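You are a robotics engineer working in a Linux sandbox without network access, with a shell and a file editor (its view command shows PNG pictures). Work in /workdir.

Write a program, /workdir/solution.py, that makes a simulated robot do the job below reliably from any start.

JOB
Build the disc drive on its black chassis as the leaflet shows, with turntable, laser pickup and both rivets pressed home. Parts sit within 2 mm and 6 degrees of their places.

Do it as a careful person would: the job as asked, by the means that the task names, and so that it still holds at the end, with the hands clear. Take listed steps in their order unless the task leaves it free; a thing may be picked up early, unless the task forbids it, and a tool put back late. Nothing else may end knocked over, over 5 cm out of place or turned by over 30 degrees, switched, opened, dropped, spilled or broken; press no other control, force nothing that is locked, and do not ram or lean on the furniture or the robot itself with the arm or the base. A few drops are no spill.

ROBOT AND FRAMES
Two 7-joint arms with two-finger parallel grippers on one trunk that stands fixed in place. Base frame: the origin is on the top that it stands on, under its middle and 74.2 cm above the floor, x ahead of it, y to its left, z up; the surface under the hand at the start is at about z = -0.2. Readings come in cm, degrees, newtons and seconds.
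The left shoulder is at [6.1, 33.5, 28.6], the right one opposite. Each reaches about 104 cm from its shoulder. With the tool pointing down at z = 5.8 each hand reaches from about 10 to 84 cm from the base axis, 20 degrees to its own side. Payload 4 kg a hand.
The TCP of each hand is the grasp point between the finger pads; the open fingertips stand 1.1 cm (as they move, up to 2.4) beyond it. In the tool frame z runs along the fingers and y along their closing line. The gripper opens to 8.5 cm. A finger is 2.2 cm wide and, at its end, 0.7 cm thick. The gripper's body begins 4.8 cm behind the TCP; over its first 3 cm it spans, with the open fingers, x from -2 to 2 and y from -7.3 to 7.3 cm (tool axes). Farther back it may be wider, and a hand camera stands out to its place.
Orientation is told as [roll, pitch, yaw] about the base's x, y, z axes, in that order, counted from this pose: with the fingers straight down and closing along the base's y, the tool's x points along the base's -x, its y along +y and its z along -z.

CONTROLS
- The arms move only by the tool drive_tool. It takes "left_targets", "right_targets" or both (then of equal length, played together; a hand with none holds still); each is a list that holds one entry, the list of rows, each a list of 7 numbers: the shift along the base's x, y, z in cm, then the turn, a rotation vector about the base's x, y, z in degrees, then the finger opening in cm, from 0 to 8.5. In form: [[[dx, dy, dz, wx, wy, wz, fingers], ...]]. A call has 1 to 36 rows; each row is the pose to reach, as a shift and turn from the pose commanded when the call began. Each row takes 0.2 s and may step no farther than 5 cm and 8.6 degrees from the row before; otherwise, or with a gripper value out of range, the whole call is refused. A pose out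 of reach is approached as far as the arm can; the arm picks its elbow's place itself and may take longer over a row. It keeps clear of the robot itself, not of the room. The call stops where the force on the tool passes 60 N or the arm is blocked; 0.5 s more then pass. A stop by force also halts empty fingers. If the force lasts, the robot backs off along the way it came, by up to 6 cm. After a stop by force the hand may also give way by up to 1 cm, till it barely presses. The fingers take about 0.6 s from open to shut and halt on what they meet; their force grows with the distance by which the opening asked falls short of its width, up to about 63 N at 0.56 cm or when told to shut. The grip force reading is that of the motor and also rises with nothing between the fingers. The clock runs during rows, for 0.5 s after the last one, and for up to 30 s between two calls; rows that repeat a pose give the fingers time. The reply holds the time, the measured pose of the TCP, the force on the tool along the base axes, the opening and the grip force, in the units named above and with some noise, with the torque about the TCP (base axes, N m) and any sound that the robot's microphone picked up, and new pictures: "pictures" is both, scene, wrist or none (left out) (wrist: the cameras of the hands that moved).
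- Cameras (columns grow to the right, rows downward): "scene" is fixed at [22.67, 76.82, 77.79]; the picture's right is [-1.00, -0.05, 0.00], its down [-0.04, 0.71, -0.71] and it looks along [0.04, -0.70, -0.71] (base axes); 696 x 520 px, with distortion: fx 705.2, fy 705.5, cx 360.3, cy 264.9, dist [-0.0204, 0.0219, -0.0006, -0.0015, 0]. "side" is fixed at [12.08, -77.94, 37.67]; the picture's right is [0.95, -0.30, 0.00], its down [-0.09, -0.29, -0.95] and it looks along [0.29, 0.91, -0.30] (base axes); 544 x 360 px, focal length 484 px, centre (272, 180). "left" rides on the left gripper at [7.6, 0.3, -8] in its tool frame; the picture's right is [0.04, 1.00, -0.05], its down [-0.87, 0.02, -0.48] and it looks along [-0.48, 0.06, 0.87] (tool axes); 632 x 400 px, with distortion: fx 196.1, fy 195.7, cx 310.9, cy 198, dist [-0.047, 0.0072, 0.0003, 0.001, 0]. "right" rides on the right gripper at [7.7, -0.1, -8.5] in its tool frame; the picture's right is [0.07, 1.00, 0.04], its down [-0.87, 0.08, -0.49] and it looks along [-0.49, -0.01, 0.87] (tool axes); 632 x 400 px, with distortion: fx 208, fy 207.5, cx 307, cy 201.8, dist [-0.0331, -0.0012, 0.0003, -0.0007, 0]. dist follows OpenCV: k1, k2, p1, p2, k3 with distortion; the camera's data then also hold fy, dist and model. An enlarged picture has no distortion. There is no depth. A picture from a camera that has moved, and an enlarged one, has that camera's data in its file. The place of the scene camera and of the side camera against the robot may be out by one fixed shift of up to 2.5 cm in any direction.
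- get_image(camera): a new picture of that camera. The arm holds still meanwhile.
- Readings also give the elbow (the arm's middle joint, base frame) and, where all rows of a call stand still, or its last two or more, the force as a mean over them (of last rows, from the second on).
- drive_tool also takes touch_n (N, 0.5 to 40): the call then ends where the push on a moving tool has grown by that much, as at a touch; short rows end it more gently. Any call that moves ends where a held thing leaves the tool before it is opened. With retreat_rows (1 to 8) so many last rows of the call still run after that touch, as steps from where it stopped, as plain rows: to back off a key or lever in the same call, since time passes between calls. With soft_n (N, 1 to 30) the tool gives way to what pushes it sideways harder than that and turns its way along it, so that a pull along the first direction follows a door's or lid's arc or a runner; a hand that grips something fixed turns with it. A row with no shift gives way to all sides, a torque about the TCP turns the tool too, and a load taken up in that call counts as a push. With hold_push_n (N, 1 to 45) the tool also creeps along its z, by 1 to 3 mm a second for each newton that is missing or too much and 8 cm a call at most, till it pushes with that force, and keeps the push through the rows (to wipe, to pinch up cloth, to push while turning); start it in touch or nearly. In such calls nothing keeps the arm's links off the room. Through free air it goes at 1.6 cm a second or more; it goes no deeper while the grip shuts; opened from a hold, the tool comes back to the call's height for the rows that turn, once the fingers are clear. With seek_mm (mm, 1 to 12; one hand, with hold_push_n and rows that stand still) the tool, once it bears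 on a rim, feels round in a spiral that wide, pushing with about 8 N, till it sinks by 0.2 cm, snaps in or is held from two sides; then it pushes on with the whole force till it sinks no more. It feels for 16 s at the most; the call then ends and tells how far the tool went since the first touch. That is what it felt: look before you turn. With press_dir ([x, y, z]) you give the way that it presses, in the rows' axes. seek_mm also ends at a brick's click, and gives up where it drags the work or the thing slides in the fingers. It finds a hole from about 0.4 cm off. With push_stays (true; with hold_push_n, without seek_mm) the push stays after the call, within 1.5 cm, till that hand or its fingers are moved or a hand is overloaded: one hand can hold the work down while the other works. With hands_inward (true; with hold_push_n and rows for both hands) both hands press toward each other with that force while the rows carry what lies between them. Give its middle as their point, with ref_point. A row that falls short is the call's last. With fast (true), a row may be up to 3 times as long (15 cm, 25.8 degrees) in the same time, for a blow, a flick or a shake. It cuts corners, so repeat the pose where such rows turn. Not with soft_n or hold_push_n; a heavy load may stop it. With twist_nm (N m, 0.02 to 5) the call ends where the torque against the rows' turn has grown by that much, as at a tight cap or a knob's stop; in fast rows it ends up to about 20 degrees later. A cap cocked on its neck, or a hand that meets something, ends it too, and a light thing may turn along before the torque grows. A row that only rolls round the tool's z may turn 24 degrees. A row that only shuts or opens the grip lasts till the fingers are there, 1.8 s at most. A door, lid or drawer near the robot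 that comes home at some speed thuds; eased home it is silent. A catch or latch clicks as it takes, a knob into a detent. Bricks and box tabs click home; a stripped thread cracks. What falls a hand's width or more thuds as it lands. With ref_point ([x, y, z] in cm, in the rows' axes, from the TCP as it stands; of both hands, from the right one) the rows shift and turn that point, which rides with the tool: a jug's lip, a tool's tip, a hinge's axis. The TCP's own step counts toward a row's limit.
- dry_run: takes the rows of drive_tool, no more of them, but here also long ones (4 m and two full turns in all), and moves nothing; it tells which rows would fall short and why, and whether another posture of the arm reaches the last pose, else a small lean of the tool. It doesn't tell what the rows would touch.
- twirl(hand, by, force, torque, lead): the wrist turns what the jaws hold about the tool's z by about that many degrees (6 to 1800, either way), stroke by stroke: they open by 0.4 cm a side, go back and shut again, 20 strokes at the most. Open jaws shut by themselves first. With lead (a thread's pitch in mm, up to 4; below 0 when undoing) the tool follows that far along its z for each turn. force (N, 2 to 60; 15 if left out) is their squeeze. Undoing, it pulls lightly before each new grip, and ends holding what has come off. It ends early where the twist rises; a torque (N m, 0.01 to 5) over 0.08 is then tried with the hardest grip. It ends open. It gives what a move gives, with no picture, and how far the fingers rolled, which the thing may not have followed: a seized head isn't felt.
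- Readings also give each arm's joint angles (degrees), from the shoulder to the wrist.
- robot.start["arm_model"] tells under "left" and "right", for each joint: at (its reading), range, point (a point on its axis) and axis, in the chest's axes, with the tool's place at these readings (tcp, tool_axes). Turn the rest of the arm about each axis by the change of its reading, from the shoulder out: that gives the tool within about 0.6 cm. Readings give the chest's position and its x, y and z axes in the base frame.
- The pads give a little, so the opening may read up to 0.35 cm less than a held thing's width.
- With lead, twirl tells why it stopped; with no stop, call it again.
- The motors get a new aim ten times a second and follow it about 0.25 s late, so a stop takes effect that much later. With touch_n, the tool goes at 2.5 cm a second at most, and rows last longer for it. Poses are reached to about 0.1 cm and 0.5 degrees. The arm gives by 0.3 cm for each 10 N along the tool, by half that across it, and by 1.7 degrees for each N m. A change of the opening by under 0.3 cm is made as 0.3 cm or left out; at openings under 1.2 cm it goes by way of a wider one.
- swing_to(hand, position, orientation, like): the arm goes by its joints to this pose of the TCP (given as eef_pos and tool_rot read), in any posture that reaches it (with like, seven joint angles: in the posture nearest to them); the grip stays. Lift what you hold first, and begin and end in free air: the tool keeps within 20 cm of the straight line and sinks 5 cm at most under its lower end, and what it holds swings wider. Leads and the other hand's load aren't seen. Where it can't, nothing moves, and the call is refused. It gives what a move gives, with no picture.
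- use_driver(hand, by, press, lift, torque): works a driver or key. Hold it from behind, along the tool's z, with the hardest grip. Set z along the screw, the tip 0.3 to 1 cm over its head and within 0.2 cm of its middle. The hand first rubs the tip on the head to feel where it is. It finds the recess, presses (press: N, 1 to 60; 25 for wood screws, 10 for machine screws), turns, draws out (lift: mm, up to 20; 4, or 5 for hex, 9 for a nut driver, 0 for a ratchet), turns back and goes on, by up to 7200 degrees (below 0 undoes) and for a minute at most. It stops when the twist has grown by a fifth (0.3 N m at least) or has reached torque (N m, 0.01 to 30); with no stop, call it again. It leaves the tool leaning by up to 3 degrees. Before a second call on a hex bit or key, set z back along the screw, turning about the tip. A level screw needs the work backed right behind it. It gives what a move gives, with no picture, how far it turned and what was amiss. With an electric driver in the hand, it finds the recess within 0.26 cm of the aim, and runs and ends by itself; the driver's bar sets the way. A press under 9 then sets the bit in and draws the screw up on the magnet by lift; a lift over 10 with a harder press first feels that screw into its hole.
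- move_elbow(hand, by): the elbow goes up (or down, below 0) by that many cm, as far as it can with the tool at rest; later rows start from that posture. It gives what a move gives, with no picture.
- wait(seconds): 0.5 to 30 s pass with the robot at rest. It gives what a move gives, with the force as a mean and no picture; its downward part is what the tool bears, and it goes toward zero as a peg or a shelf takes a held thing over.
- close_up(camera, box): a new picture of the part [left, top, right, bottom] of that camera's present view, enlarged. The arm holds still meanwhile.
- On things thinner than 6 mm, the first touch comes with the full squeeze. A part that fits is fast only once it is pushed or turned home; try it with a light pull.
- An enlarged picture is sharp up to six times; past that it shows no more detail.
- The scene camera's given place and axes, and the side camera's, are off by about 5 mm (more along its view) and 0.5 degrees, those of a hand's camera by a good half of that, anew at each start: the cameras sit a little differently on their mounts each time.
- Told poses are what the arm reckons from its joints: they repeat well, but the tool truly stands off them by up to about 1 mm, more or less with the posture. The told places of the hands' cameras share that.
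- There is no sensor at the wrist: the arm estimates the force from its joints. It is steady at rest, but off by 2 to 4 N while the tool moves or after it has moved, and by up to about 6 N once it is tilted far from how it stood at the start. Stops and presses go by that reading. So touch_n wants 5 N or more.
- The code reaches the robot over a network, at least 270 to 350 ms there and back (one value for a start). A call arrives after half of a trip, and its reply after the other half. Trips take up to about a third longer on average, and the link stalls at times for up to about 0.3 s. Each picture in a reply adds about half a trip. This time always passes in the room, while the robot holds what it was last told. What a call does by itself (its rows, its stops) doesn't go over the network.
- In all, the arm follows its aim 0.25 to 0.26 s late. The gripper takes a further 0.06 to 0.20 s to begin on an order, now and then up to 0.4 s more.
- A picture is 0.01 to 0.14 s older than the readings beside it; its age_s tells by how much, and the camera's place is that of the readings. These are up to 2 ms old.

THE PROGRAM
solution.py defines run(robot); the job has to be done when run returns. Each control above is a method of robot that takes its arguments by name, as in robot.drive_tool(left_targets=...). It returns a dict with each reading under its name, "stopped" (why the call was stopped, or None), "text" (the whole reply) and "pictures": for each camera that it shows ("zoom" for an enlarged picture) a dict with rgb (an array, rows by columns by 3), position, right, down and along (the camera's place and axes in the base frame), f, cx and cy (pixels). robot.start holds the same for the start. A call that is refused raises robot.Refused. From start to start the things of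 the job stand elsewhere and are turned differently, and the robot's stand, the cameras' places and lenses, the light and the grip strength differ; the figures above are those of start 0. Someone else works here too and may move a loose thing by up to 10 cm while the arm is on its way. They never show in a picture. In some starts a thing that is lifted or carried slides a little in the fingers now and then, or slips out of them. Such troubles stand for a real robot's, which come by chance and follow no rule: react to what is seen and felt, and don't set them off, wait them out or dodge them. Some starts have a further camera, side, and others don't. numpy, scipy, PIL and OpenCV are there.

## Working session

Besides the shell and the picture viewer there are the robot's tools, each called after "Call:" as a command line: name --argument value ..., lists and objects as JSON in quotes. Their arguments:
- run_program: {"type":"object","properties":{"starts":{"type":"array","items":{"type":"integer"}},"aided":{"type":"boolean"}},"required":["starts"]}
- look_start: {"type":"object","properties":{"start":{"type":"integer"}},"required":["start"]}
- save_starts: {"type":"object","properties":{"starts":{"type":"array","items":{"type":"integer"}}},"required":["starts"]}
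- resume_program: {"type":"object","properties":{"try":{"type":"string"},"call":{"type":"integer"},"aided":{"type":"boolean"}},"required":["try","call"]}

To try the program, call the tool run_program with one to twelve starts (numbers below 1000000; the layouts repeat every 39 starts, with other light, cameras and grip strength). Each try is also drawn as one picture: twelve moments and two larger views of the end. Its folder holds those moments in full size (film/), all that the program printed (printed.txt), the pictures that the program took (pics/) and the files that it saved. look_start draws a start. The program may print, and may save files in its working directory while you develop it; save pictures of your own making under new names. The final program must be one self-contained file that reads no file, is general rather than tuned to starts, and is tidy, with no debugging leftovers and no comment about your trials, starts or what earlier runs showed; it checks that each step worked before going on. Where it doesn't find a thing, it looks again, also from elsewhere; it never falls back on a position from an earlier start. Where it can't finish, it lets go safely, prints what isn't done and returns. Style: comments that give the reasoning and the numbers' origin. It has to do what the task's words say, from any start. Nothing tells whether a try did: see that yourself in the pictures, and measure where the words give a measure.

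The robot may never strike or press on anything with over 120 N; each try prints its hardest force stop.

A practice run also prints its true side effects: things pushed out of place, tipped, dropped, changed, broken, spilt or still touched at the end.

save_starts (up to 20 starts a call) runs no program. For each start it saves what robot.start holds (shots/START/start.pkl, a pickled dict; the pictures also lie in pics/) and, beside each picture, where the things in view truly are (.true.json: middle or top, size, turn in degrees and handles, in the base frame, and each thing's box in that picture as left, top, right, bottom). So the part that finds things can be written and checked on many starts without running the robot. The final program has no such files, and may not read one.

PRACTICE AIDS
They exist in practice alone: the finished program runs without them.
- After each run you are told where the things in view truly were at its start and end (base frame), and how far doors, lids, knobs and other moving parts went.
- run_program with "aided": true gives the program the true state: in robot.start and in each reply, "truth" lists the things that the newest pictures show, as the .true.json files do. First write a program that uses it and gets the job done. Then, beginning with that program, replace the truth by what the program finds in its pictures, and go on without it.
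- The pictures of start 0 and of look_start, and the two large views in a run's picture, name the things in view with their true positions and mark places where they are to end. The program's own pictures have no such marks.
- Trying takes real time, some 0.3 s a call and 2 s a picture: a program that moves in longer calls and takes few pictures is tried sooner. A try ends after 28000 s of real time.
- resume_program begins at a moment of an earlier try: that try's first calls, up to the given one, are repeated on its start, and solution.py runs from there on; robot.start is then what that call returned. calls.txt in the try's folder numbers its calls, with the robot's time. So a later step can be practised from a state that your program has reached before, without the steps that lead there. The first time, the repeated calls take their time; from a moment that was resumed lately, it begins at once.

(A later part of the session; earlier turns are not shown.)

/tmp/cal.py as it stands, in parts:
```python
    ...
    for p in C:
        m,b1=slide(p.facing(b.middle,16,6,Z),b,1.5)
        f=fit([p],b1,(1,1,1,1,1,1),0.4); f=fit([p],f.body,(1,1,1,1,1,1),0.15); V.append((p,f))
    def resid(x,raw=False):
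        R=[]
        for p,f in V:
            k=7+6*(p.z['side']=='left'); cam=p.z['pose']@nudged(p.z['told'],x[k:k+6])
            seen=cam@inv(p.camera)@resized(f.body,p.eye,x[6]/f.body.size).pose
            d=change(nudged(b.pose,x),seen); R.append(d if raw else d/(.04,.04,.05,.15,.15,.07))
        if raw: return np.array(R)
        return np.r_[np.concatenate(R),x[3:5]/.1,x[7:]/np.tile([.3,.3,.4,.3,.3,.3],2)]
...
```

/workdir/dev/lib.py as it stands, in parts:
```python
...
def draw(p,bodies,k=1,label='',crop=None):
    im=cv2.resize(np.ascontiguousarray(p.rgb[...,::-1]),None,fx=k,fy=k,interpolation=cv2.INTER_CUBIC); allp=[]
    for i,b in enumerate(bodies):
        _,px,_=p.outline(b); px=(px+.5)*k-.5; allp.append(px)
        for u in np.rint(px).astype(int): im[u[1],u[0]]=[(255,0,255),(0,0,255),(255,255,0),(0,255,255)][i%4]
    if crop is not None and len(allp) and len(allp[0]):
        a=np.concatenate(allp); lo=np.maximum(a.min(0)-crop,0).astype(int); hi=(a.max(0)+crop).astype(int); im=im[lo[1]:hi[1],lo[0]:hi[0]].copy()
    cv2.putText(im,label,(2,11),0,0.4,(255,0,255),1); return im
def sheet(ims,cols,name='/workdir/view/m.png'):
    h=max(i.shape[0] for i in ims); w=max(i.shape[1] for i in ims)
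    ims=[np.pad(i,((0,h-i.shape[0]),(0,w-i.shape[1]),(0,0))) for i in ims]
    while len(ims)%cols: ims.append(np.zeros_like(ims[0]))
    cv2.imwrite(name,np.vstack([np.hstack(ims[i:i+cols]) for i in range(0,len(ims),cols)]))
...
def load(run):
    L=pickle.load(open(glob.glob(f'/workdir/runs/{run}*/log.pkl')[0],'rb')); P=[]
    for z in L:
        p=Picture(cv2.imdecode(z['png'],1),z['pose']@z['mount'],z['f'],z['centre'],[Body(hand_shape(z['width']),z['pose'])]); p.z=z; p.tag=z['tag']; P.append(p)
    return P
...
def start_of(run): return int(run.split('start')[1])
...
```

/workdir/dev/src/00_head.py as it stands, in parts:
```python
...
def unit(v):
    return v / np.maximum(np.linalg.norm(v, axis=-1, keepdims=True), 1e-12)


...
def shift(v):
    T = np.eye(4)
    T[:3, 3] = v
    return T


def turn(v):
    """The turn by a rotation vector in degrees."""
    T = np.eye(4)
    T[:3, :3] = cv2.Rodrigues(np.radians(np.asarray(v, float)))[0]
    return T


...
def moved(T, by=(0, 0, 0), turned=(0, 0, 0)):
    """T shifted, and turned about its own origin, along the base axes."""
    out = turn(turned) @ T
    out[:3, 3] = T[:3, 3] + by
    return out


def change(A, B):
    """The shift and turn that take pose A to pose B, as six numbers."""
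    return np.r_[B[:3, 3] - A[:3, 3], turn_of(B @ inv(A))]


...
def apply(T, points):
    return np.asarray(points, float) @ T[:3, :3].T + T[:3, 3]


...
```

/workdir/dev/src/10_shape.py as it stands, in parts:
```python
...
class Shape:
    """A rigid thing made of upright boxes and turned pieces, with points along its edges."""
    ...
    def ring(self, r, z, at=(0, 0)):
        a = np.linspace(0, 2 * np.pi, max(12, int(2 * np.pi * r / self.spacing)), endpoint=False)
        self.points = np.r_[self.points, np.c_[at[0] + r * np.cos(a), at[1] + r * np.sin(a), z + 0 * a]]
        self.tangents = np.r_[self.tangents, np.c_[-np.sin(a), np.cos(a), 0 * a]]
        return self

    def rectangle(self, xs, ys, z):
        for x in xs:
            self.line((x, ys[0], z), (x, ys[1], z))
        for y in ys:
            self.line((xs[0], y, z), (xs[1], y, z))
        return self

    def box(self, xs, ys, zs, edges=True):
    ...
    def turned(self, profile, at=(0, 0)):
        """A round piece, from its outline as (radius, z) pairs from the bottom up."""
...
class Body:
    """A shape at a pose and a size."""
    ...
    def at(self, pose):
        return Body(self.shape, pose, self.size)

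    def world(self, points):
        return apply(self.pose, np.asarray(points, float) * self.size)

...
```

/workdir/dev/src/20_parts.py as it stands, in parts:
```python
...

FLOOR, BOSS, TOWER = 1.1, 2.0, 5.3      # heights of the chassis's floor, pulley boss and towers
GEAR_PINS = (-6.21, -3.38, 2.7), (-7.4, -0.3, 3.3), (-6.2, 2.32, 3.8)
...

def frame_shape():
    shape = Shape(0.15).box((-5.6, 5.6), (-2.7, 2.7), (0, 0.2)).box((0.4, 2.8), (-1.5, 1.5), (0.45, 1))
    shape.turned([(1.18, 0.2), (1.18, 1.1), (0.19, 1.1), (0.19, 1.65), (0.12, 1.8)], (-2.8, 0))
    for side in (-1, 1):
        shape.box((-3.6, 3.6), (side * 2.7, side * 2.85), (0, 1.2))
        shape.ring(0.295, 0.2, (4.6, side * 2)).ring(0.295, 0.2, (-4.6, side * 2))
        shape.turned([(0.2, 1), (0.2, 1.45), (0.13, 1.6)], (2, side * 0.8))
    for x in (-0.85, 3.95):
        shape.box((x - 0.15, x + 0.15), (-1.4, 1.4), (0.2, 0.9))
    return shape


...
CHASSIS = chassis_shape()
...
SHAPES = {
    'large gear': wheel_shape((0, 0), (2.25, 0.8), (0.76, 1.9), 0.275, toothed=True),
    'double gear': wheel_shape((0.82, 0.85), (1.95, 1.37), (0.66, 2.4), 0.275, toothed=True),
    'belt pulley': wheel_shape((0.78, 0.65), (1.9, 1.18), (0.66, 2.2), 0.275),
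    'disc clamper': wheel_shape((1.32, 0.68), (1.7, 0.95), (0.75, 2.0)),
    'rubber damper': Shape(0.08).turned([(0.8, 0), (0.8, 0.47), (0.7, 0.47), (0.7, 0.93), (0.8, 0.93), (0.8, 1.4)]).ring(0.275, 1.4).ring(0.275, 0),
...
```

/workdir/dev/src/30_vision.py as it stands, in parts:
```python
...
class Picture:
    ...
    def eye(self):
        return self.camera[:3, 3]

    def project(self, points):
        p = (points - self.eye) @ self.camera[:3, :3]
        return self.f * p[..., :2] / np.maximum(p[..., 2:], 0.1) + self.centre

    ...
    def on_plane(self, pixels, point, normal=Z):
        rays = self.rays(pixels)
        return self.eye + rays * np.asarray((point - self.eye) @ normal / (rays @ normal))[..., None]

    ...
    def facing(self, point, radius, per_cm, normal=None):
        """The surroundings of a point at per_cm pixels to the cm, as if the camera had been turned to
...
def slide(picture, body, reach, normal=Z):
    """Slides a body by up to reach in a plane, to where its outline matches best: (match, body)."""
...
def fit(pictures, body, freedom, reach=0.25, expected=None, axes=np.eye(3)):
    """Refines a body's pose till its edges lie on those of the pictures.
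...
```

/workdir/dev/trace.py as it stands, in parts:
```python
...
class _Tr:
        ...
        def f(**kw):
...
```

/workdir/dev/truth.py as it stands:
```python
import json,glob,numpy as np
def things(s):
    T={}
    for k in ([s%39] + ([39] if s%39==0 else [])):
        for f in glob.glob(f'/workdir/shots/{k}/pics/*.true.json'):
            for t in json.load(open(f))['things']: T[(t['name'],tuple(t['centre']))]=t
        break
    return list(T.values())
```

View /workdir/view/m.png

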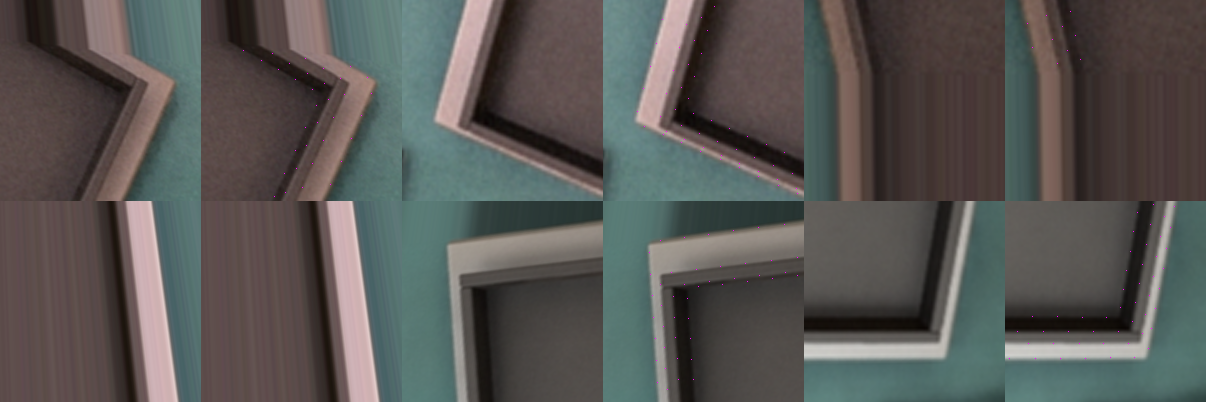

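```bash
cd /workdir && python - <<'E'
s=open('dev/src/20_parts.py').read()
a=s.index("FLOOR, BOSS"); b=s.index("def frame_shape")
s=s[:a]+'''FLOOR, BOSS, TOWER = 1.1, 1.97, 5.3     # heights of the chassis's floor, pulley boss and towers
GEAR_PINS = (-6.2, -3.4, 2.6), (-7.4, -0.33, 3.2), (-6.2, 2.3, 3.75)
DAMPER_PINS = [(x, y, 3.37) for x in (-1.8, 7.4) for y in (2.0, -2.0)]
RIVET_HOLES = (0, 5.2), (0, -5.2)
BOARD_THICK = 0.9


def chassis_shape():
    shape = Shape(0.1).box((-11.2, 11.2), (-7.3, 7.3), (0, 0.8))
    shape.box((-10.5, 10.5), (-6.5, 6.5), (0, FLOOR), edges=False)
    for wall, z in (0, 0.8), (0, 1.75), (0.24, 1.75), (0.24, FLOOR):
        shape.rectangle((wall - 10.5, 10.5 - wall), (wall - 6.5, 6.5 - wall), z)
    for side in (-1, 1):
        shape.box((side * 10.26, side * 10.5), (-6.5, 6.5), (0, 1.75), edges=False)
        shape.box((-10.5, 10.5), (side * 6.26, side * 6.5), (0, 1.75), edges=False)
        shape.box((-1.8, 1.8), (side * 4.4, side * 6), (FLOOR, TOWER)).ring(0.32, TOWER, (0, side * 5.2))
        shape.turned([(0.2, TOWER), (0.2, 5.8), (0.12, 6)], (side * 1.2, side * 5.2))
    for x, y, top in (*GEAR_PINS, *DAMPER_PINS):
        shape.turned([(0.25, FLOOR), (0.25, top - 0.25), (0.165, top)], (x, y))
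    shape.turned([(0.6, FLOOR), (0.6, BOSS)], GEAR_PINS[2][:2])
    return shape.turned([(1.2, FLOOR), (1.2, 2.4), (1.1, 2.5)], (-4, 4.8))


'''+s[b:]
open('dev/src/20_parts.py','w').write(s)
s=open('/tmp/cal.py').read()
s=s.replace("f=fit([p],b1,(1,1,1,1,1,1),0.4); f=fit([p],f.body,(1,1,1,1,1,1),0.15)","f=max((fit([p],b1.at(moved(b1.pose,unit(p.eye-b1.middle)*d)),(1,1,1,1,1,1),0.3) for d in(-.8,-.4,0,.4,.8)),key=lambda f:f.match); f=fit([p],f.body,(1,1,1,1,1,1),0.15)")
open('/tmp/cal.py','w').write(s)
E
python /tmp/cal.py
```

```text
008_start1 [0.69 0.64 0.68 0.47 0.71 0.65 0.63 0.48] pose [ 0.04  0.   -0.05 -0.03 -0.25 -0.16] s 0.949 0.946
    mounts [ 0.03  0.11 -0.33 -0.29 -0.27  0.06] [ 0.07 -0.11  0.38 -0.21  0.05 -0.17] rms [0.03 0.02 0.03 0.31 0.71 0.02]
008_start8 [0.68 0.64 0.64 0.68 0.71 0.67 0.66 0.41] pose [ 0.05 -0.05  0.33 -0.01 -0.14  0.47] s 1.037 1.040
    mounts [0.06 0.18 0.45 0.06 0.01 0.2 ] [ 0.02 -0.18 -0.52 -0.6  -0.03 -0.11] rms [0.03 0.02 0.02 0.34 0.69 0.19]
009_start39 [0.63 0.7  0.65 0.72 0.63 0.72 0.62 0.71] pose [ 0.04 -0.05  0.33 -0.09  0.04  0.07] s 1.072 1.076
    mounts [-0.3   0.14 -0.17  0.26  0.15  0.22] [ 0.03 -0.26  0.04 -0.14  0.08  0.01] rms [0.01 0.01 0.01 0.04 0.05 0.04]
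009_start48 [0.6  0.69 0.63 0.67 0.57 0.69 0.58 0.65] pose [ 0.06  0.03  0.61  0.05 -0.03 -0.36] s 1.008 1.009
    mounts [ 0.28  0.18 -0.1   0.24  0.24 -0.09] [-0.06  0.06  0.3  -0.11 -0.18  0.05] rms [0.02 0.01 0.02 0.05 0.08 0.04]
009_start50 [0.63 0.7  0.63 0.46 0.71 0.72 0.66 0.72] pose [ 0.02 -0.01  0.15 -0.   -0.06 -0.17] s 1.007 1.009
    mounts [-0.41 -0.38 -0.85 -0.37 -0.02 -0.06] [ 0.27  0.12  0.59 -0.04  0.01  0.21] rms [0.02 0.01 0.01 0.19 0.44 0.06]
009_start51 [0.62 0.69 0.66 0.73 0.54 0.66 0.52 0.43] pose [ 0.01 -0.05  0.4  -0.09 -0.05  0.08] s 0.981 0.982
    mounts [-0.25  0.42  0.23  0.04 -0.3  -0.08] [ 0.48 -0.32 -0.12 -0.39  0.21  0.06] rms [0.02 0.04 0.02 0.22 0.48 0.04]
009_start57 [0.48 0.62 0.51 0.41 0.66 0.71 0.64 0.74] pose [-0.03  0.03  0.29  0.04 -0.04 -0.47] s 0.988 0.987
    mounts [-0.17 -0.09  0.41 -0.45  0.11 -0.03] [ 0.05  0.2  -0.32  0.17  0.22  0.07] rms [0.02 0.03 0.02 0.19 0.44 0.03]
009_start59 [0.52 0.65 0.53 0.63 0.55 0.67 0.6  0.66] pose [-0.02  0.04  0.21 -0.   -0.01 -0.48] s 1.004 1.004
    mounts [-0.03  0.15 -0.06 -0.11 -0.14  0.04] [ 0.02 -0.13  0.07  0.2   0.05 -0.  ] rms [0.01 0.01 0.01 0.05 0.03 0.02]
009_start69 [0.64 0.74 0.69 0.44 0.64 0.72 0.6  0.46] pose [-0.15 -0.07  0.17 -0.06 -0.02 -0.03] s 0.959 0.960
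    mounts [-0.15 -0.24 -0.03 -0.11 -0.05 -0.1 ] [ 0.05 -0.37 -0.38 -0.44  0.21  0.28] rms [0.05 0.02 0.02 0.21 0.53 0.03]
```

```bash
cd /workdir && sed -i 's/(1,1,1,1,1,1),0.3) for d/(1,1,1,.1,.1,1),0.3) for d/; s/f=fit(\[p\],f.body,(1,1,1,1,1,1),0.15)/f=fit([p],f.body,(1,1,1,1,1,1),0.1)/' /tmp/cal.py && python /tmp/cal.py | cut -c1-150 && cat > /tmp/a.py <<'E'
exec(open('dev/lib.py').read())
CAL=pickle.load(open('dev/cal.pkl','rb'))
ims=[]
for r in ('009_start39','009_start48'):
    for p in [p for p in load(r) if p.tag=='pads'][:2]:
        p.camera=p.z['pose']@CAL[r][p.z['side']]; b=p.blockers; p.blockers=[]; ims.append(draw(p,b,1))
sheet(ims,2)
E
python /tmp/a.py
```

```text
008_start1 [0.69 0.64 0.68 0.46 0.71 0.65 0.63 0.45] pose [ 0.06  0.   -0.07 -0.01 -0.03 -0.21] s 0.948 0.946
    mounts [ 0.02  0.21 -0.25 -0.07 -0.28  0.12] [ 0.08 -0.05  0.45 -0.06  0.02 -0.11] rms [0.06 0.03 0.03 0.17 0.18 0.02]
008_start8 [0.68 0.64 0.64 0.68 0.71 0.67 0.66 0.38] pose [ 0.06 -0.05 -0.5  -0.08  0.05  0.38] s 1.072 1.040
    mounts [0.09 0.16 0.23 0.04 0.   0.3 ] [ 0.11 -0.13 -0.39 -0.14 -0.17 -0.22] rms [0.07 0.03 0.28 0.11 0.11 0.04]
009_start39 [0.63 0.7  0.65 0.72 0.63 0.72 0.62 0.71] pose [ 0.04 -0.05  0.33 -0.1   0.04  0.07] s 1.072 1.076
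    mounts [-0.3   0.14 -0.17  0.26  0.15  0.22] [ 0.03 -0.26  0.04 -0.13  0.08  0.01] rms [0.01 0.01 0.01 0.04 0.05 0.04]
009_start48 [0.6  0.69 0.63 0.67 0.57 0.68 0.58 0.41] pose [ 0.06  0.03  1.02  0.04 -0.03 -0.34] s 0.990 1.009
    mounts [ 0.26  0.22  0.04  0.22  0.25 -0.11] [-0.06  0.14  0.26 -0.2  -0.2   0.05] rms [0.04 0.02 0.15 0.09 0.12 0.05]
009_start50 [0.63 0.7  0.63 0.41 0.71 0.72 0.66 0.72] pose [ 0.03 -0.01  0.08  0.    0.03 -0.15] s 1.008 1.009
    mounts [-0.43 -0.31 -0.78 -0.21  0.03 -0.08] [ 0.27  0.08  0.62 -0.06  0.01  0.19] rms [0.04 0.02 0.01 0.15 0.11 0.06]
009_start51 [0.62 0.69 0.66 0.73 0.54 0.66 0.52 0.41] pose [ 0.02 -0.05  0.39 -0.1   0.06  0.07] s 0.981 0.982
    mounts [-0.25  0.4   0.24  0.02 -0.3  -0.07] [ 0.5  -0.22 -0.08 -0.18  0.17  0.07] rms [0.05 0.04 0.02 0.12 0.11 0.04]
009_start57 [0.48 0.62 0.51 0.38 0.66 0.71 0.64 0.74] pose [-0.02  0.03  0.25  0.04  0.06 -0.49] s 0.988 0.987
    mounts [-0.17 -0.01  0.46 -0.27  0.1  -0.01] [ 0.05  0.18 -0.31  0.15  0.21  0.09] rms [0.05 0.03 0.02 0.11 0.1  0.03]
009_start59 [0.52 0.65 0.53 0.63 0.55 0.67 0.6  0.66] pose [-0.02  0.04  0.21 -0.   -0.01 -0.48] s 1.004 1.004
    mounts [-0.03  0.15 -0.06 -0.11 -0.14  0.04] [ 0.02 -0.13  0.07  0.2   0.05 -0.  ] rms [0.01 0.01 0.01 0.05 0.03 0.02]
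009_start69 [0.64 0.74 0.69 0.44 0.64 0.72 0.6  0.44] pose [-0.14 -0.06  0.15 -0.07  0.11 -0.05] s 0.959 0.960
    mounts [-0.15 -0.23 -0.   -0.08 -0.05 -0.09] [ 0.07 -0.27 -0.32 -0.23  0.17  0.28] rms [0.06 0.02 0.02 0.12 0.14 0.03]
```

View /workdir/view/m.png

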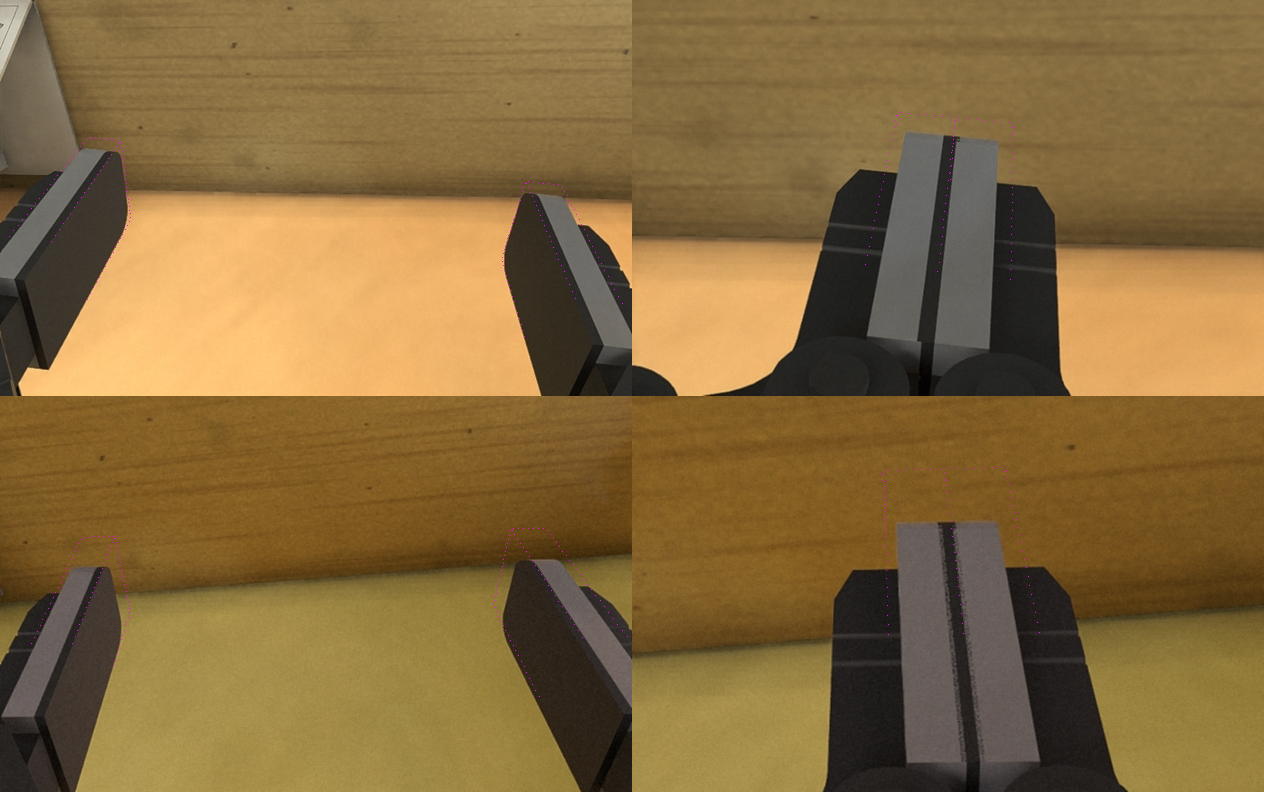

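```bash
cd /workdir && python - <<'E'
s=open('/tmp/cal.py').read()
a=s.index("        m,b1=slide("); b=s.index("    def resid")
s=s[:a]+'''        q=p.facing(b.middle,15,11,Z)
        T=sorted((slide(q,b.at(moved(b.pose,unit(p.eye-b.middle)*d)),1.5) for d in np.linspace(-1.5,1.5,9)),key=lambda t:-t[0])
        f=max((fit([p],t[1],(1,1,1,.3,.3,1),0.2) for t in T[:2]),key=lambda f:f.match); f=fit([p],f.body,(1,1,1,1,1,1),0.1); V.append((p,f))
'''+s[b:]
open('/tmp/cal.py','w').write(s)
E
python /tmp/cal.py | cut -c1-150; cat > /tmp/a.py <<'E'
exec(open('dev/lib.py').read())
CAL=pickle.load(open('dev/cal.pkl','rb'))
for r,U in (('009_start39',[(905,133),(997,141),(867,336),(990,349),(943,137),(959,138),(917,342),(935,343)]),('009_start48',[(897,523-396),(999,523-396),(907,762-396),(1040,760-396)])):
    p=[p for p in load(r) if p.tag=='pads'][1]; p.camera=CAL[r]['left']
    print(p.on_plane(np.array(U)-(632,0),np.array([1.1,0,0]),X)[:,1:].ravel())
E
python /tmp/a.py
```

```text
008_start1 [0.69 0.64 0.68 0.69 0.71 0.65 0.63 0.68] pose [ 0.03  0.   -0.01 -0.01  0.02 -0.16] s 0.945 0.946
    mounts [ 0.01  0.29 -0.21  0.17 -0.25  0.08] [ 0.08  0.01  0.51  0.14  0.04 -0.16] rms [0.01 0.02 0.01 0.05 0.07 0.02]
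008_start8 [0.68 0.64 0.64 0.68 0.71 0.67 0.66 0.73] pose [ 0.04 -0.04  0.24 -0.05  0.04  0.41] s 1.038 1.040
    mounts [ 0.06  0.14  0.49  0.01 -0.    0.26] [ 0.04  0.05 -0.38  0.02 -0.02 -0.23] rms [0.02 0.01 0.01 0.06 0.05 0.02]
009_start39 [0.63 0.7  0.65 0.72 0.63 0.72 0.62 0.71] pose [ 0.04 -0.05  0.33 -0.09  0.04  0.07] s 1.072 1.076
    mounts [-0.3   0.14 -0.17  0.26  0.15  0.22] [ 0.03 -0.26  0.04 -0.13  0.08  0.01] rms [0.01 0.01 0.01 0.04 0.05 0.04]
009_start48 [0.61 0.69 0.63 0.67 0.57 0.69 0.58 0.65] pose [ 0.06  0.03  0.61  0.05 -0.02 -0.36] s 1.007 1.009
    mounts [ 0.28  0.18 -0.09  0.23  0.24 -0.09] [-0.06  0.06  0.3  -0.1  -0.18  0.05] rms [0.02 0.01 0.01 0.05 0.07 0.04]
009_start50 [0.63 0.7  0.63 0.68 0.7  0.72 0.66 0.72] pose [ 0.02 -0.01  0.12 -0.03  0.05 -0.18] s 1.007 1.009
    mounts [-0.4  -0.23 -0.77  0.01 -0.02 -0.09] [ 0.26  0.09  0.61 -0.07  0.01  0.22] rms [0.01 0.01 0.01 0.02 0.04 0.06]
009_start51 [0.62 0.69 0.66 0.73 0.54 0.66 0.52 0.64] pose [ 0.01 -0.05  0.38 -0.11  0.07  0.09] s 0.980 0.982
    mounts [-0.25  0.38  0.28  0.01 -0.29 -0.09] [ 0.51 -0.17 -0.03  0.02  0.13  0.04] rms [0.02 0.04 0.01 0.05 0.06 0.04]
009_start57 [0.48 0.62 0.51 0.61 0.66 0.71 0.64 0.74] pose [-0.04  0.03  0.27  0.03  0.07 -0.47] s 0.987 0.987
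    mounts [-0.16  0.04  0.49 -0.07  0.08 -0.05] [ 0.05  0.17 -0.29  0.14  0.22  0.07] rms [0.01 0.03 0.02 0.05 0.03 0.03]
009_start59 [0.52 0.65 0.53 0.63 0.55 0.67 0.6  0.66] pose [-0.02  0.04  0.21 -0.   -0.01 -0.48] s 1.004 1.004
    mounts [-0.03  0.15 -0.06 -0.11 -0.14  0.04] [ 0.02 -0.13  0.07  0.2   0.05 -0.  ] rms [0.01 0.01 0.01 0.05 0.03 0.02]
009_start69 [0.64 0.74 0.69 0.71 0.64 0.72 0.6  0.72] pose [-0.16 -0.07  0.18 -0.08  0.14 -0.07] s 0.957 0.960
    mounts [-0.14 -0.18  0.05  0.11 -0.08 -0.09] [ 0.08 -0.21 -0.27 -0.04  0.14  0.28] rms [0.04 0.02 0.01 0.05 0.06 0.03]
[-0.57  1.91  0.53  1.94 -0.57 -1.45  0.55 -1.45 -0.12  1.91  0.07  1.92 -0.11 -1.46  0.05 -1.44]
[-0.58  1.48  0.54  1.44 -0.59 -1.9   0.52 -1.9 ]
```

```bash
cd /workdir && cp /tmp/cal.py dev/cal.py && cp /tmp/ch.pkl dev/ch.pkl && cat > /tmp/a.py <<'E'
exec(open('dev/lib.py').read())
CAL=pickle.load(open('dev/cal.pkl','rb'))
PL=Shape(.06).box((1.0,1.1),(-.55,.55),(-1.35,2.03),edges=False)
for g in(-1,1): PL.box((1.1,1.1),(g*.09,g*.555),(-1.35,2.03))
D=[]
for r in CAL:
    for p in [p for p in load(r) if p.tag=='pads'][1::2]:
        p.camera=CAL[r][p.z['side']]; p.blockers=[]; b=Body(PL,np.eye(4))
        m,b=slide(p.facing(b.middle,3.5,25,X),b,1.2,X); f=fit([p],b,(.3,.3,.3,.1,.1,.1),.1)
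        d=change(np.eye(4),f.body.pose); q=p.on_plane(p.project(f.body.world((1.1,0,0))),1.1*X,X); D.append(np.r_[d[:3],q[1:]])
        print(r,p.z['side'][0],'%.2f %.2f'%(m,f.match),d,q)
print(np.mean(D,0),np.std(D,0))
E
python /tmp/a.py
```

```text
008_start1 l 0.89 0.67 [ 0.1  -0.01  0.08  0.   -0.    0.  ] [ 1.1  -0.    0.21]
008_start1 r 0.90 0.71 [ 0.07 -0.    0.1  -0.01  0.   -0.  ] [ 1.1  -0.    0.19]
008_start8 l 0.88 0.70 [ 0.08 -0.05 -0.14  0.04 -0.    0.01] [ 1.1  -0.04 -0.03]
008_start8 r 0.89 0.70 [ 0.04  0.03 -0.08  0.03 -0.01  0.01] [ 1.1   0.03 -0.03]
009_start39 l 0.90 0.73 [ 0.07 -0.02 -0.16  0.02  0.   -0.01] [ 1.1  -0.02 -0.08]
009_start39 r 0.88 0.70 [ 0.06 -0.02 -0.18  0.03 -0.01 -0.01] [ 1.1  -0.02 -0.11]
009_start48 l 0.91 0.72 [ 0.08 -0.05 -0.63 -0.01  0.    0.  ] [ 1.1  -0.04 -0.54]
009_start48 r 0.87 0.72 [ 0.11  0.   -0.64 -0.04 -0.01  0.01] [ 1.1  -0.01 -0.49]
009_start50 l 0.89 0.74 [ 0.13 -0.01 -0.13  0.03 -0.    0.01] [ 1.1  -0.01  0.03]
009_start50 r 0.88 0.72 [ 0.17 -0.01 -0.2   0.06 -0.   -0.  ] [ 1.1  -0.01  0.  ]
009_start51 l 0.91 0.72 [ 0.09  0.01 -0.35 -0.04  0.    0.  ] [ 1.1   0.01 -0.25]
009_start51 r 0.88 0.81 [ 0.13 -0.01 -0.34  0.07 -0.    0.  ] [ 1.1  -0.01 -0.18]
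009_start57 l 0.91 0.76 [ 0.11 -0.01 -0.16 -0.02  0.   -0.01] [ 1.1  -0.01 -0.03]
009_start57 r 0.89 0.71 [ 0.11 -0.02 -0.25  0.02 -0.01  0.  ] [ 1.1  -0.01 -0.12]
009_start59 l 0.92 0.75 [ 0.17  0.01 -0.2   0.04  0.    0.  ] [ 1.1   0.01 -0.02]
009_start59 r 0.87 0.60 [ 0.16 -0.01 -0.23  0.03 -0.   -0.  ] [ 1.1  -0.02 -0.05]
009_start69 l 0.91 0.72 [ 0.07  0.01 -0.09  0.11  0.   -0.01] [ 1.1   0.01 -0.01]
009_start69 r 0.91 0.72 [ 0.08 -0.02 -0.17  0.02  0.01 -0.  ] [ 1.1  -0.02 -0.08]
[ 0.1  -0.01 -0.21 -0.01 -0.09] [0.04 0.02 0.19 0.02 0.19]
```

```bash
cd /workdir
cat > /tmp/a.py <<'E'
exec(open('dev/lib.py').read())
CAL=pickle.load(open('dev/cal.pkl','rb'))
# corners: top-left, top-right, bottom-right, bottom-left in sheet coords
for r,o,U in (('009_start50',(1137,476),[(1443,682),(1251,678),(1257,536),(1448,544)]),('009_start57',(758,714),[(1086,899),(885,920),(869,778),(1072,756)])):
    p=[p for p in load(r) if p.tag=='leaflet'][0]; c=CAL[r]; p.camera=p.z['pose']@c['right']; U=(np.array(U)-o)/.6
    def W(x): return apply(c['pose']@shift((x[0],x[1],-.9))@turn(x[2]*Z)@turn(x[3]*X),x[4]*np.array([(-.5,x[5],0),(.5,x[5],0),(.5,0,0),(-.5,0,0)]))
    R=least_squares(lambda x:(p.project(W(x))-U).ravel(),[5,16,0,60,42,.75]); print(R.x,R.fun)
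H=cv2.getPerspectiveTransform(U.astype(np.float32),np.float32([(0,0),(800,0),(800,800*R.x[5]),(0,800*R.x[5])]))
cv2.imwrite('view/m.png',cv2.warpPerspective(p.rgb[...,::-1],H,(800,int(800*R.x[5]))))
E
python /tmp/a.py
```

```text
[ 0.07 16.15  0.45 60.36 44.12  0.73] [ 0.21  2.46  0.56 -2.42 -0.5   0.6  -0.27 -0.63]
[-1.42 16.29 -0.34 59.77 44.2   0.71] [-0.3   0.64 -0.76 -0.54  0.76  0.51  0.29 -0.61]
```

View /workdir/view/m.png

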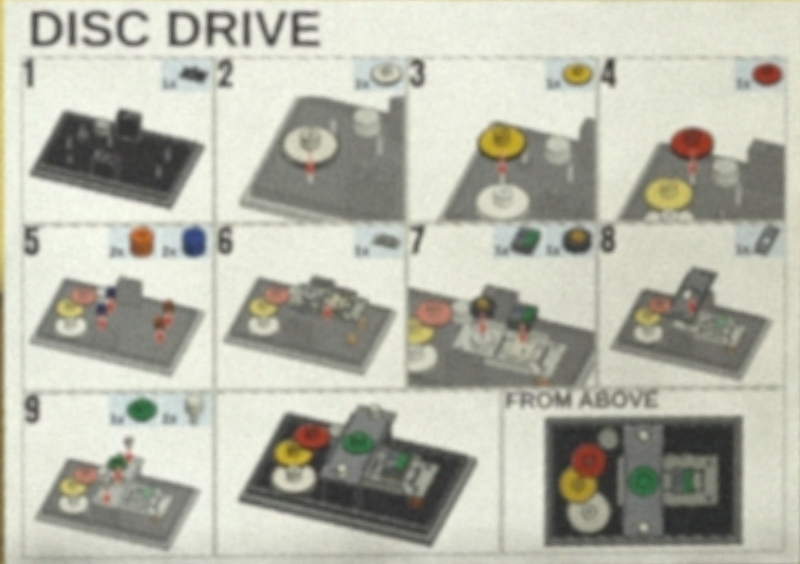

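```bash
cd /workdir
cat >> dev/lib.py <<'E'
def calibrated(r):
    c=pickle.load(open('/workdir/dev/cal.pkl','rb'))[r]; P=load(r); ch=Body(CHASSIS,c['pose'],c['size'])
    for p in P: p.camera=p.z['pose']@c[p.z['side']]
    return P,ch
E
cat > /tmp/a.py <<'E'
exec(open('dev/lib.py').read())
CAL=pickle.load(open('dev/cal.pkl','rb'))
ims=[]
for r in CAL:
    P,ch=calibrated(r); W={}
    for p in P:
        if p.tag=='cal':
            u=p.project(ch.world([(x,y,1.1) for x in range(1,7) for y in range(-2,3)])).astype(int); c=np.median(p.rgb[u[:,1],u[:,0]],0); W.setdefault(p.z['side'],[]).append(c/c.mean())
    W={k:np.mean(v,0) for k,v in W.items()}
    T=[t for t in things(start_of(r)) if t['name'] in SHAPES and t['name'] not in('motor frame','clamp bridge')]; T.sort(key=lambda t:t['name']); row=[]
    for t in T:
        c=np.array(t['centre']); p=min((p for p in P if p.tag=='tile'),key=lambda p:abs((p.project(c)-(316,198))/(316,198)).max())
        q=p.facing(c,3,20); row.append(np.clip(q.rgb/W[p.z['side']],0,255).astype(np.uint8)[...,::-1])
    ims+=row+[row[0]*0]*(12-len(row))
sheet(ims,12)
E
python /tmp/a.py
```

```text
(no output)
```

View /workdir/view/m.png

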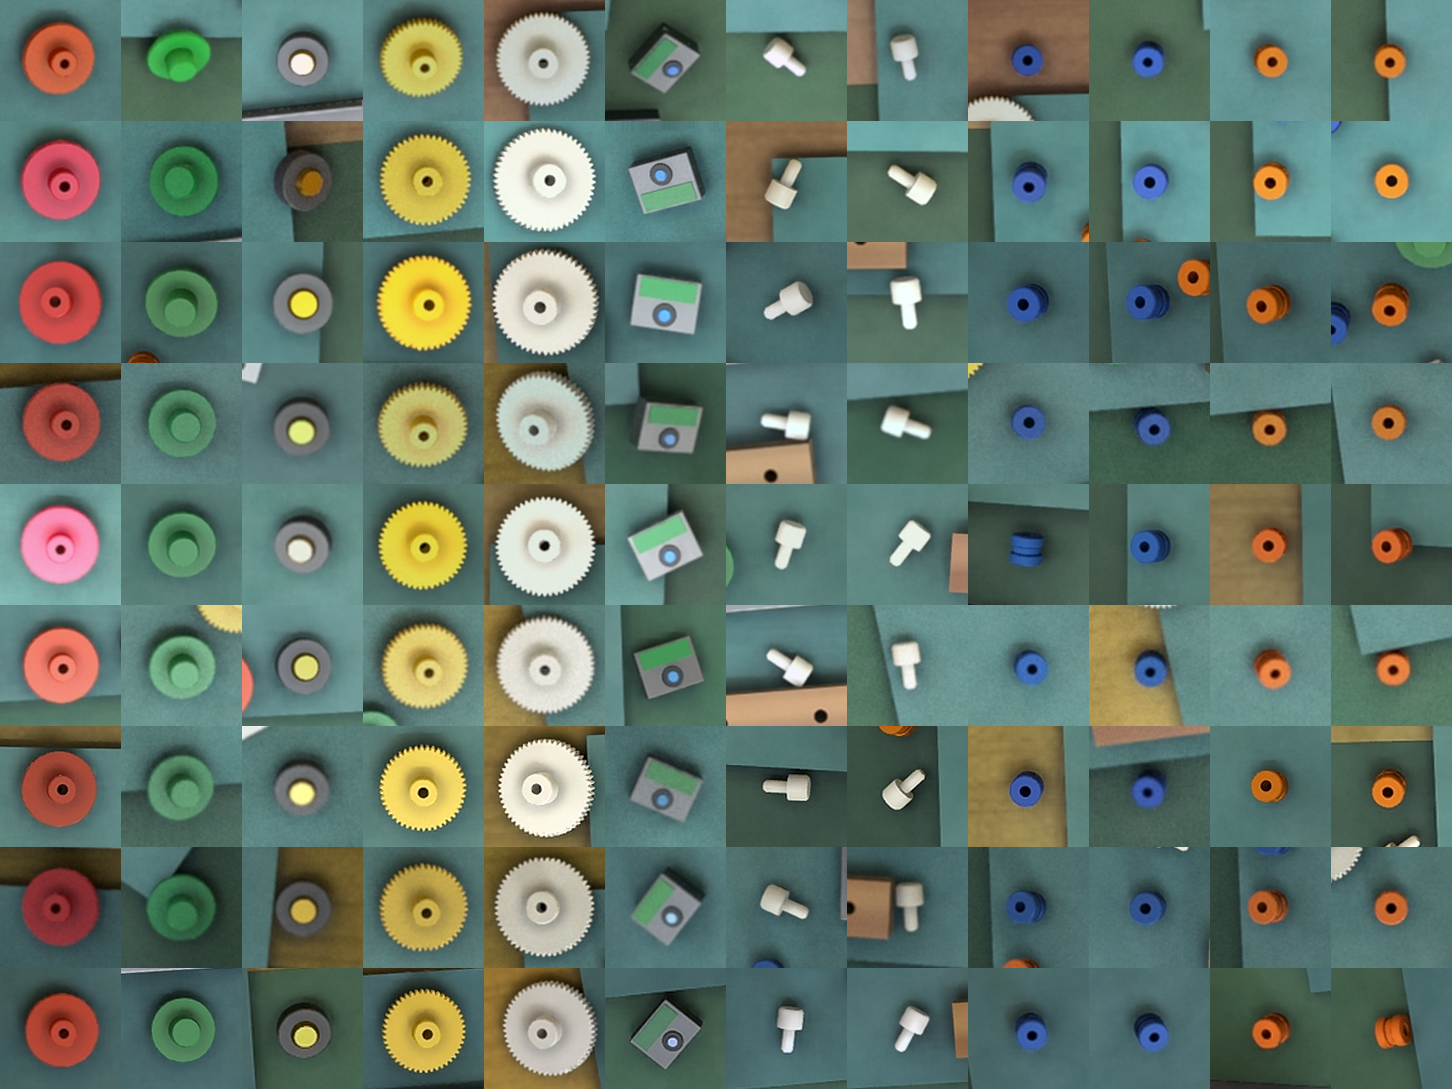

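```bash
cd /workdir && cat > /tmp/a.py <<'E'
exec(open('dev/lib.py').read())
im=cv2.imread('/tmp/parts.png')
E
python - <<'E'
import cv2,numpy as np
im=cv2.imread('/workdir/view/m.png')[...,::-1]; cv2.imwrite('/tmp/parts.png',im[...,::-1])
names='pulley clamper turnt double large pickup riv riv d d d d'.split(); rad=[1.4,1.2,1.0,1.4,1.6,.9,.15,.15,.5,.5,.5,.5]
a=np.linspace(0,6.28,24)
for c in range(12):
    o=[]
    for r in range(9):
        x=(c*121+60+rad[c]*20*np.cos(a)).astype(int); y=(r*121+60+rad[c]*20*np.sin(a)).astype(int)
        h=cv2.cvtColor(np.median(im[y,x],0).astype(np.float32)[None,None]/255,cv2.COLOR_RGB2HSV)[0,0]; o.append('%3d/%.2f/%.1f'%tuple(h))
    print(names[c],*o)
E
```

```text
pulley  14/0.69/0.8 350/0.60/0.8   0/0.65/0.8   4/0.60/0.7 336/0.39/1.0   8/0.54/1.0   9/0.66/0.7 356/0.65/0.5   7/0.70/0.7
clamper 126/0.64/0.7 138/0.59/0.4 128/0.38/0.5 140/0.38/0.5 137/0.38/0.6 141/0.34/0.7 139/0.38/0.6 142/0.52/0.4 132/0.39/0.5
turnt 225/0.06/0.6  37/0.20/0.3 201/0.04/0.5 149/0.02/0.4 192/0.02/0.6 226/0.05/0.5 100/0.01/0.4 240/0.02/0.3  65/0.13/0.4
double  56/0.51/0.8  50/0.65/0.8  49/0.77/1.0  54/0.43/0.8  52/0.74/0.9  48/0.47/0.9  47/0.59/0.9  46/0.58/0.7  46/0.65/0.8
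large 105/0.04/0.8  62/0.05/1.0  50/0.07/0.9 129/0.06/0.8  99/0.05/0.9  52/0.05/0.9  45/0.10/0.9  52/0.10/0.8  35/0.06/0.8
pickup 152/0.33/0.5 140/0.33/0.7 144/0.45/0.7 124/0.31/0.6 136/0.35/0.8 132/0.47/0.6 135/0.33/0.5 147/0.30/0.6 158/0.24/0.5
riv 249/0.01/1.0  49/0.12/0.7  59/0.02/0.9 107/0.03/0.9 108/0.04/0.9 134/0.02/0.9  55/0.07/0.7  59/0.06/0.7   0/0.02/0.8
riv 222/0.05/0.9  57/0.06/0.9 179/0.04/1.0  63/0.04/0.8 108/0.04/0.9  54/0.03/0.9  53/0.07/0.8  53/0.06/0.6  12/0.01/0.8
d 222/0.68/0.6 223/0.58/0.6 220/0.70/0.6 219/0.61/0.6 216/0.73/0.5 216/0.65/0.7 223/0.62/0.6 216/0.65/0.4 221/0.72/0.4
d 222/0.66/0.8 224/0.61/0.8 221/0.76/0.4 219/0.60/0.5 215/0.68/0.6 217/0.65/0.5 223/0.64/0.5 218/0.64/0.6 219/0.65/0.3
d  29/0.79/0.9  31/0.80/1.0  23/0.94/0.5  29/0.70/0.7  20/0.78/0.8  21/0.87/0.5  29/0.89/0.8  22/0.78/0.6  22/0.97/0.5
d  29/0.78/0.9  32/0.80/1.0  24/0.94/0.5  28/0.75/0.8  20/0.79/0.8  22/0.72/0.9  28/0.89/0.7  22/0.77/0.8  21/0.87/0.6
```

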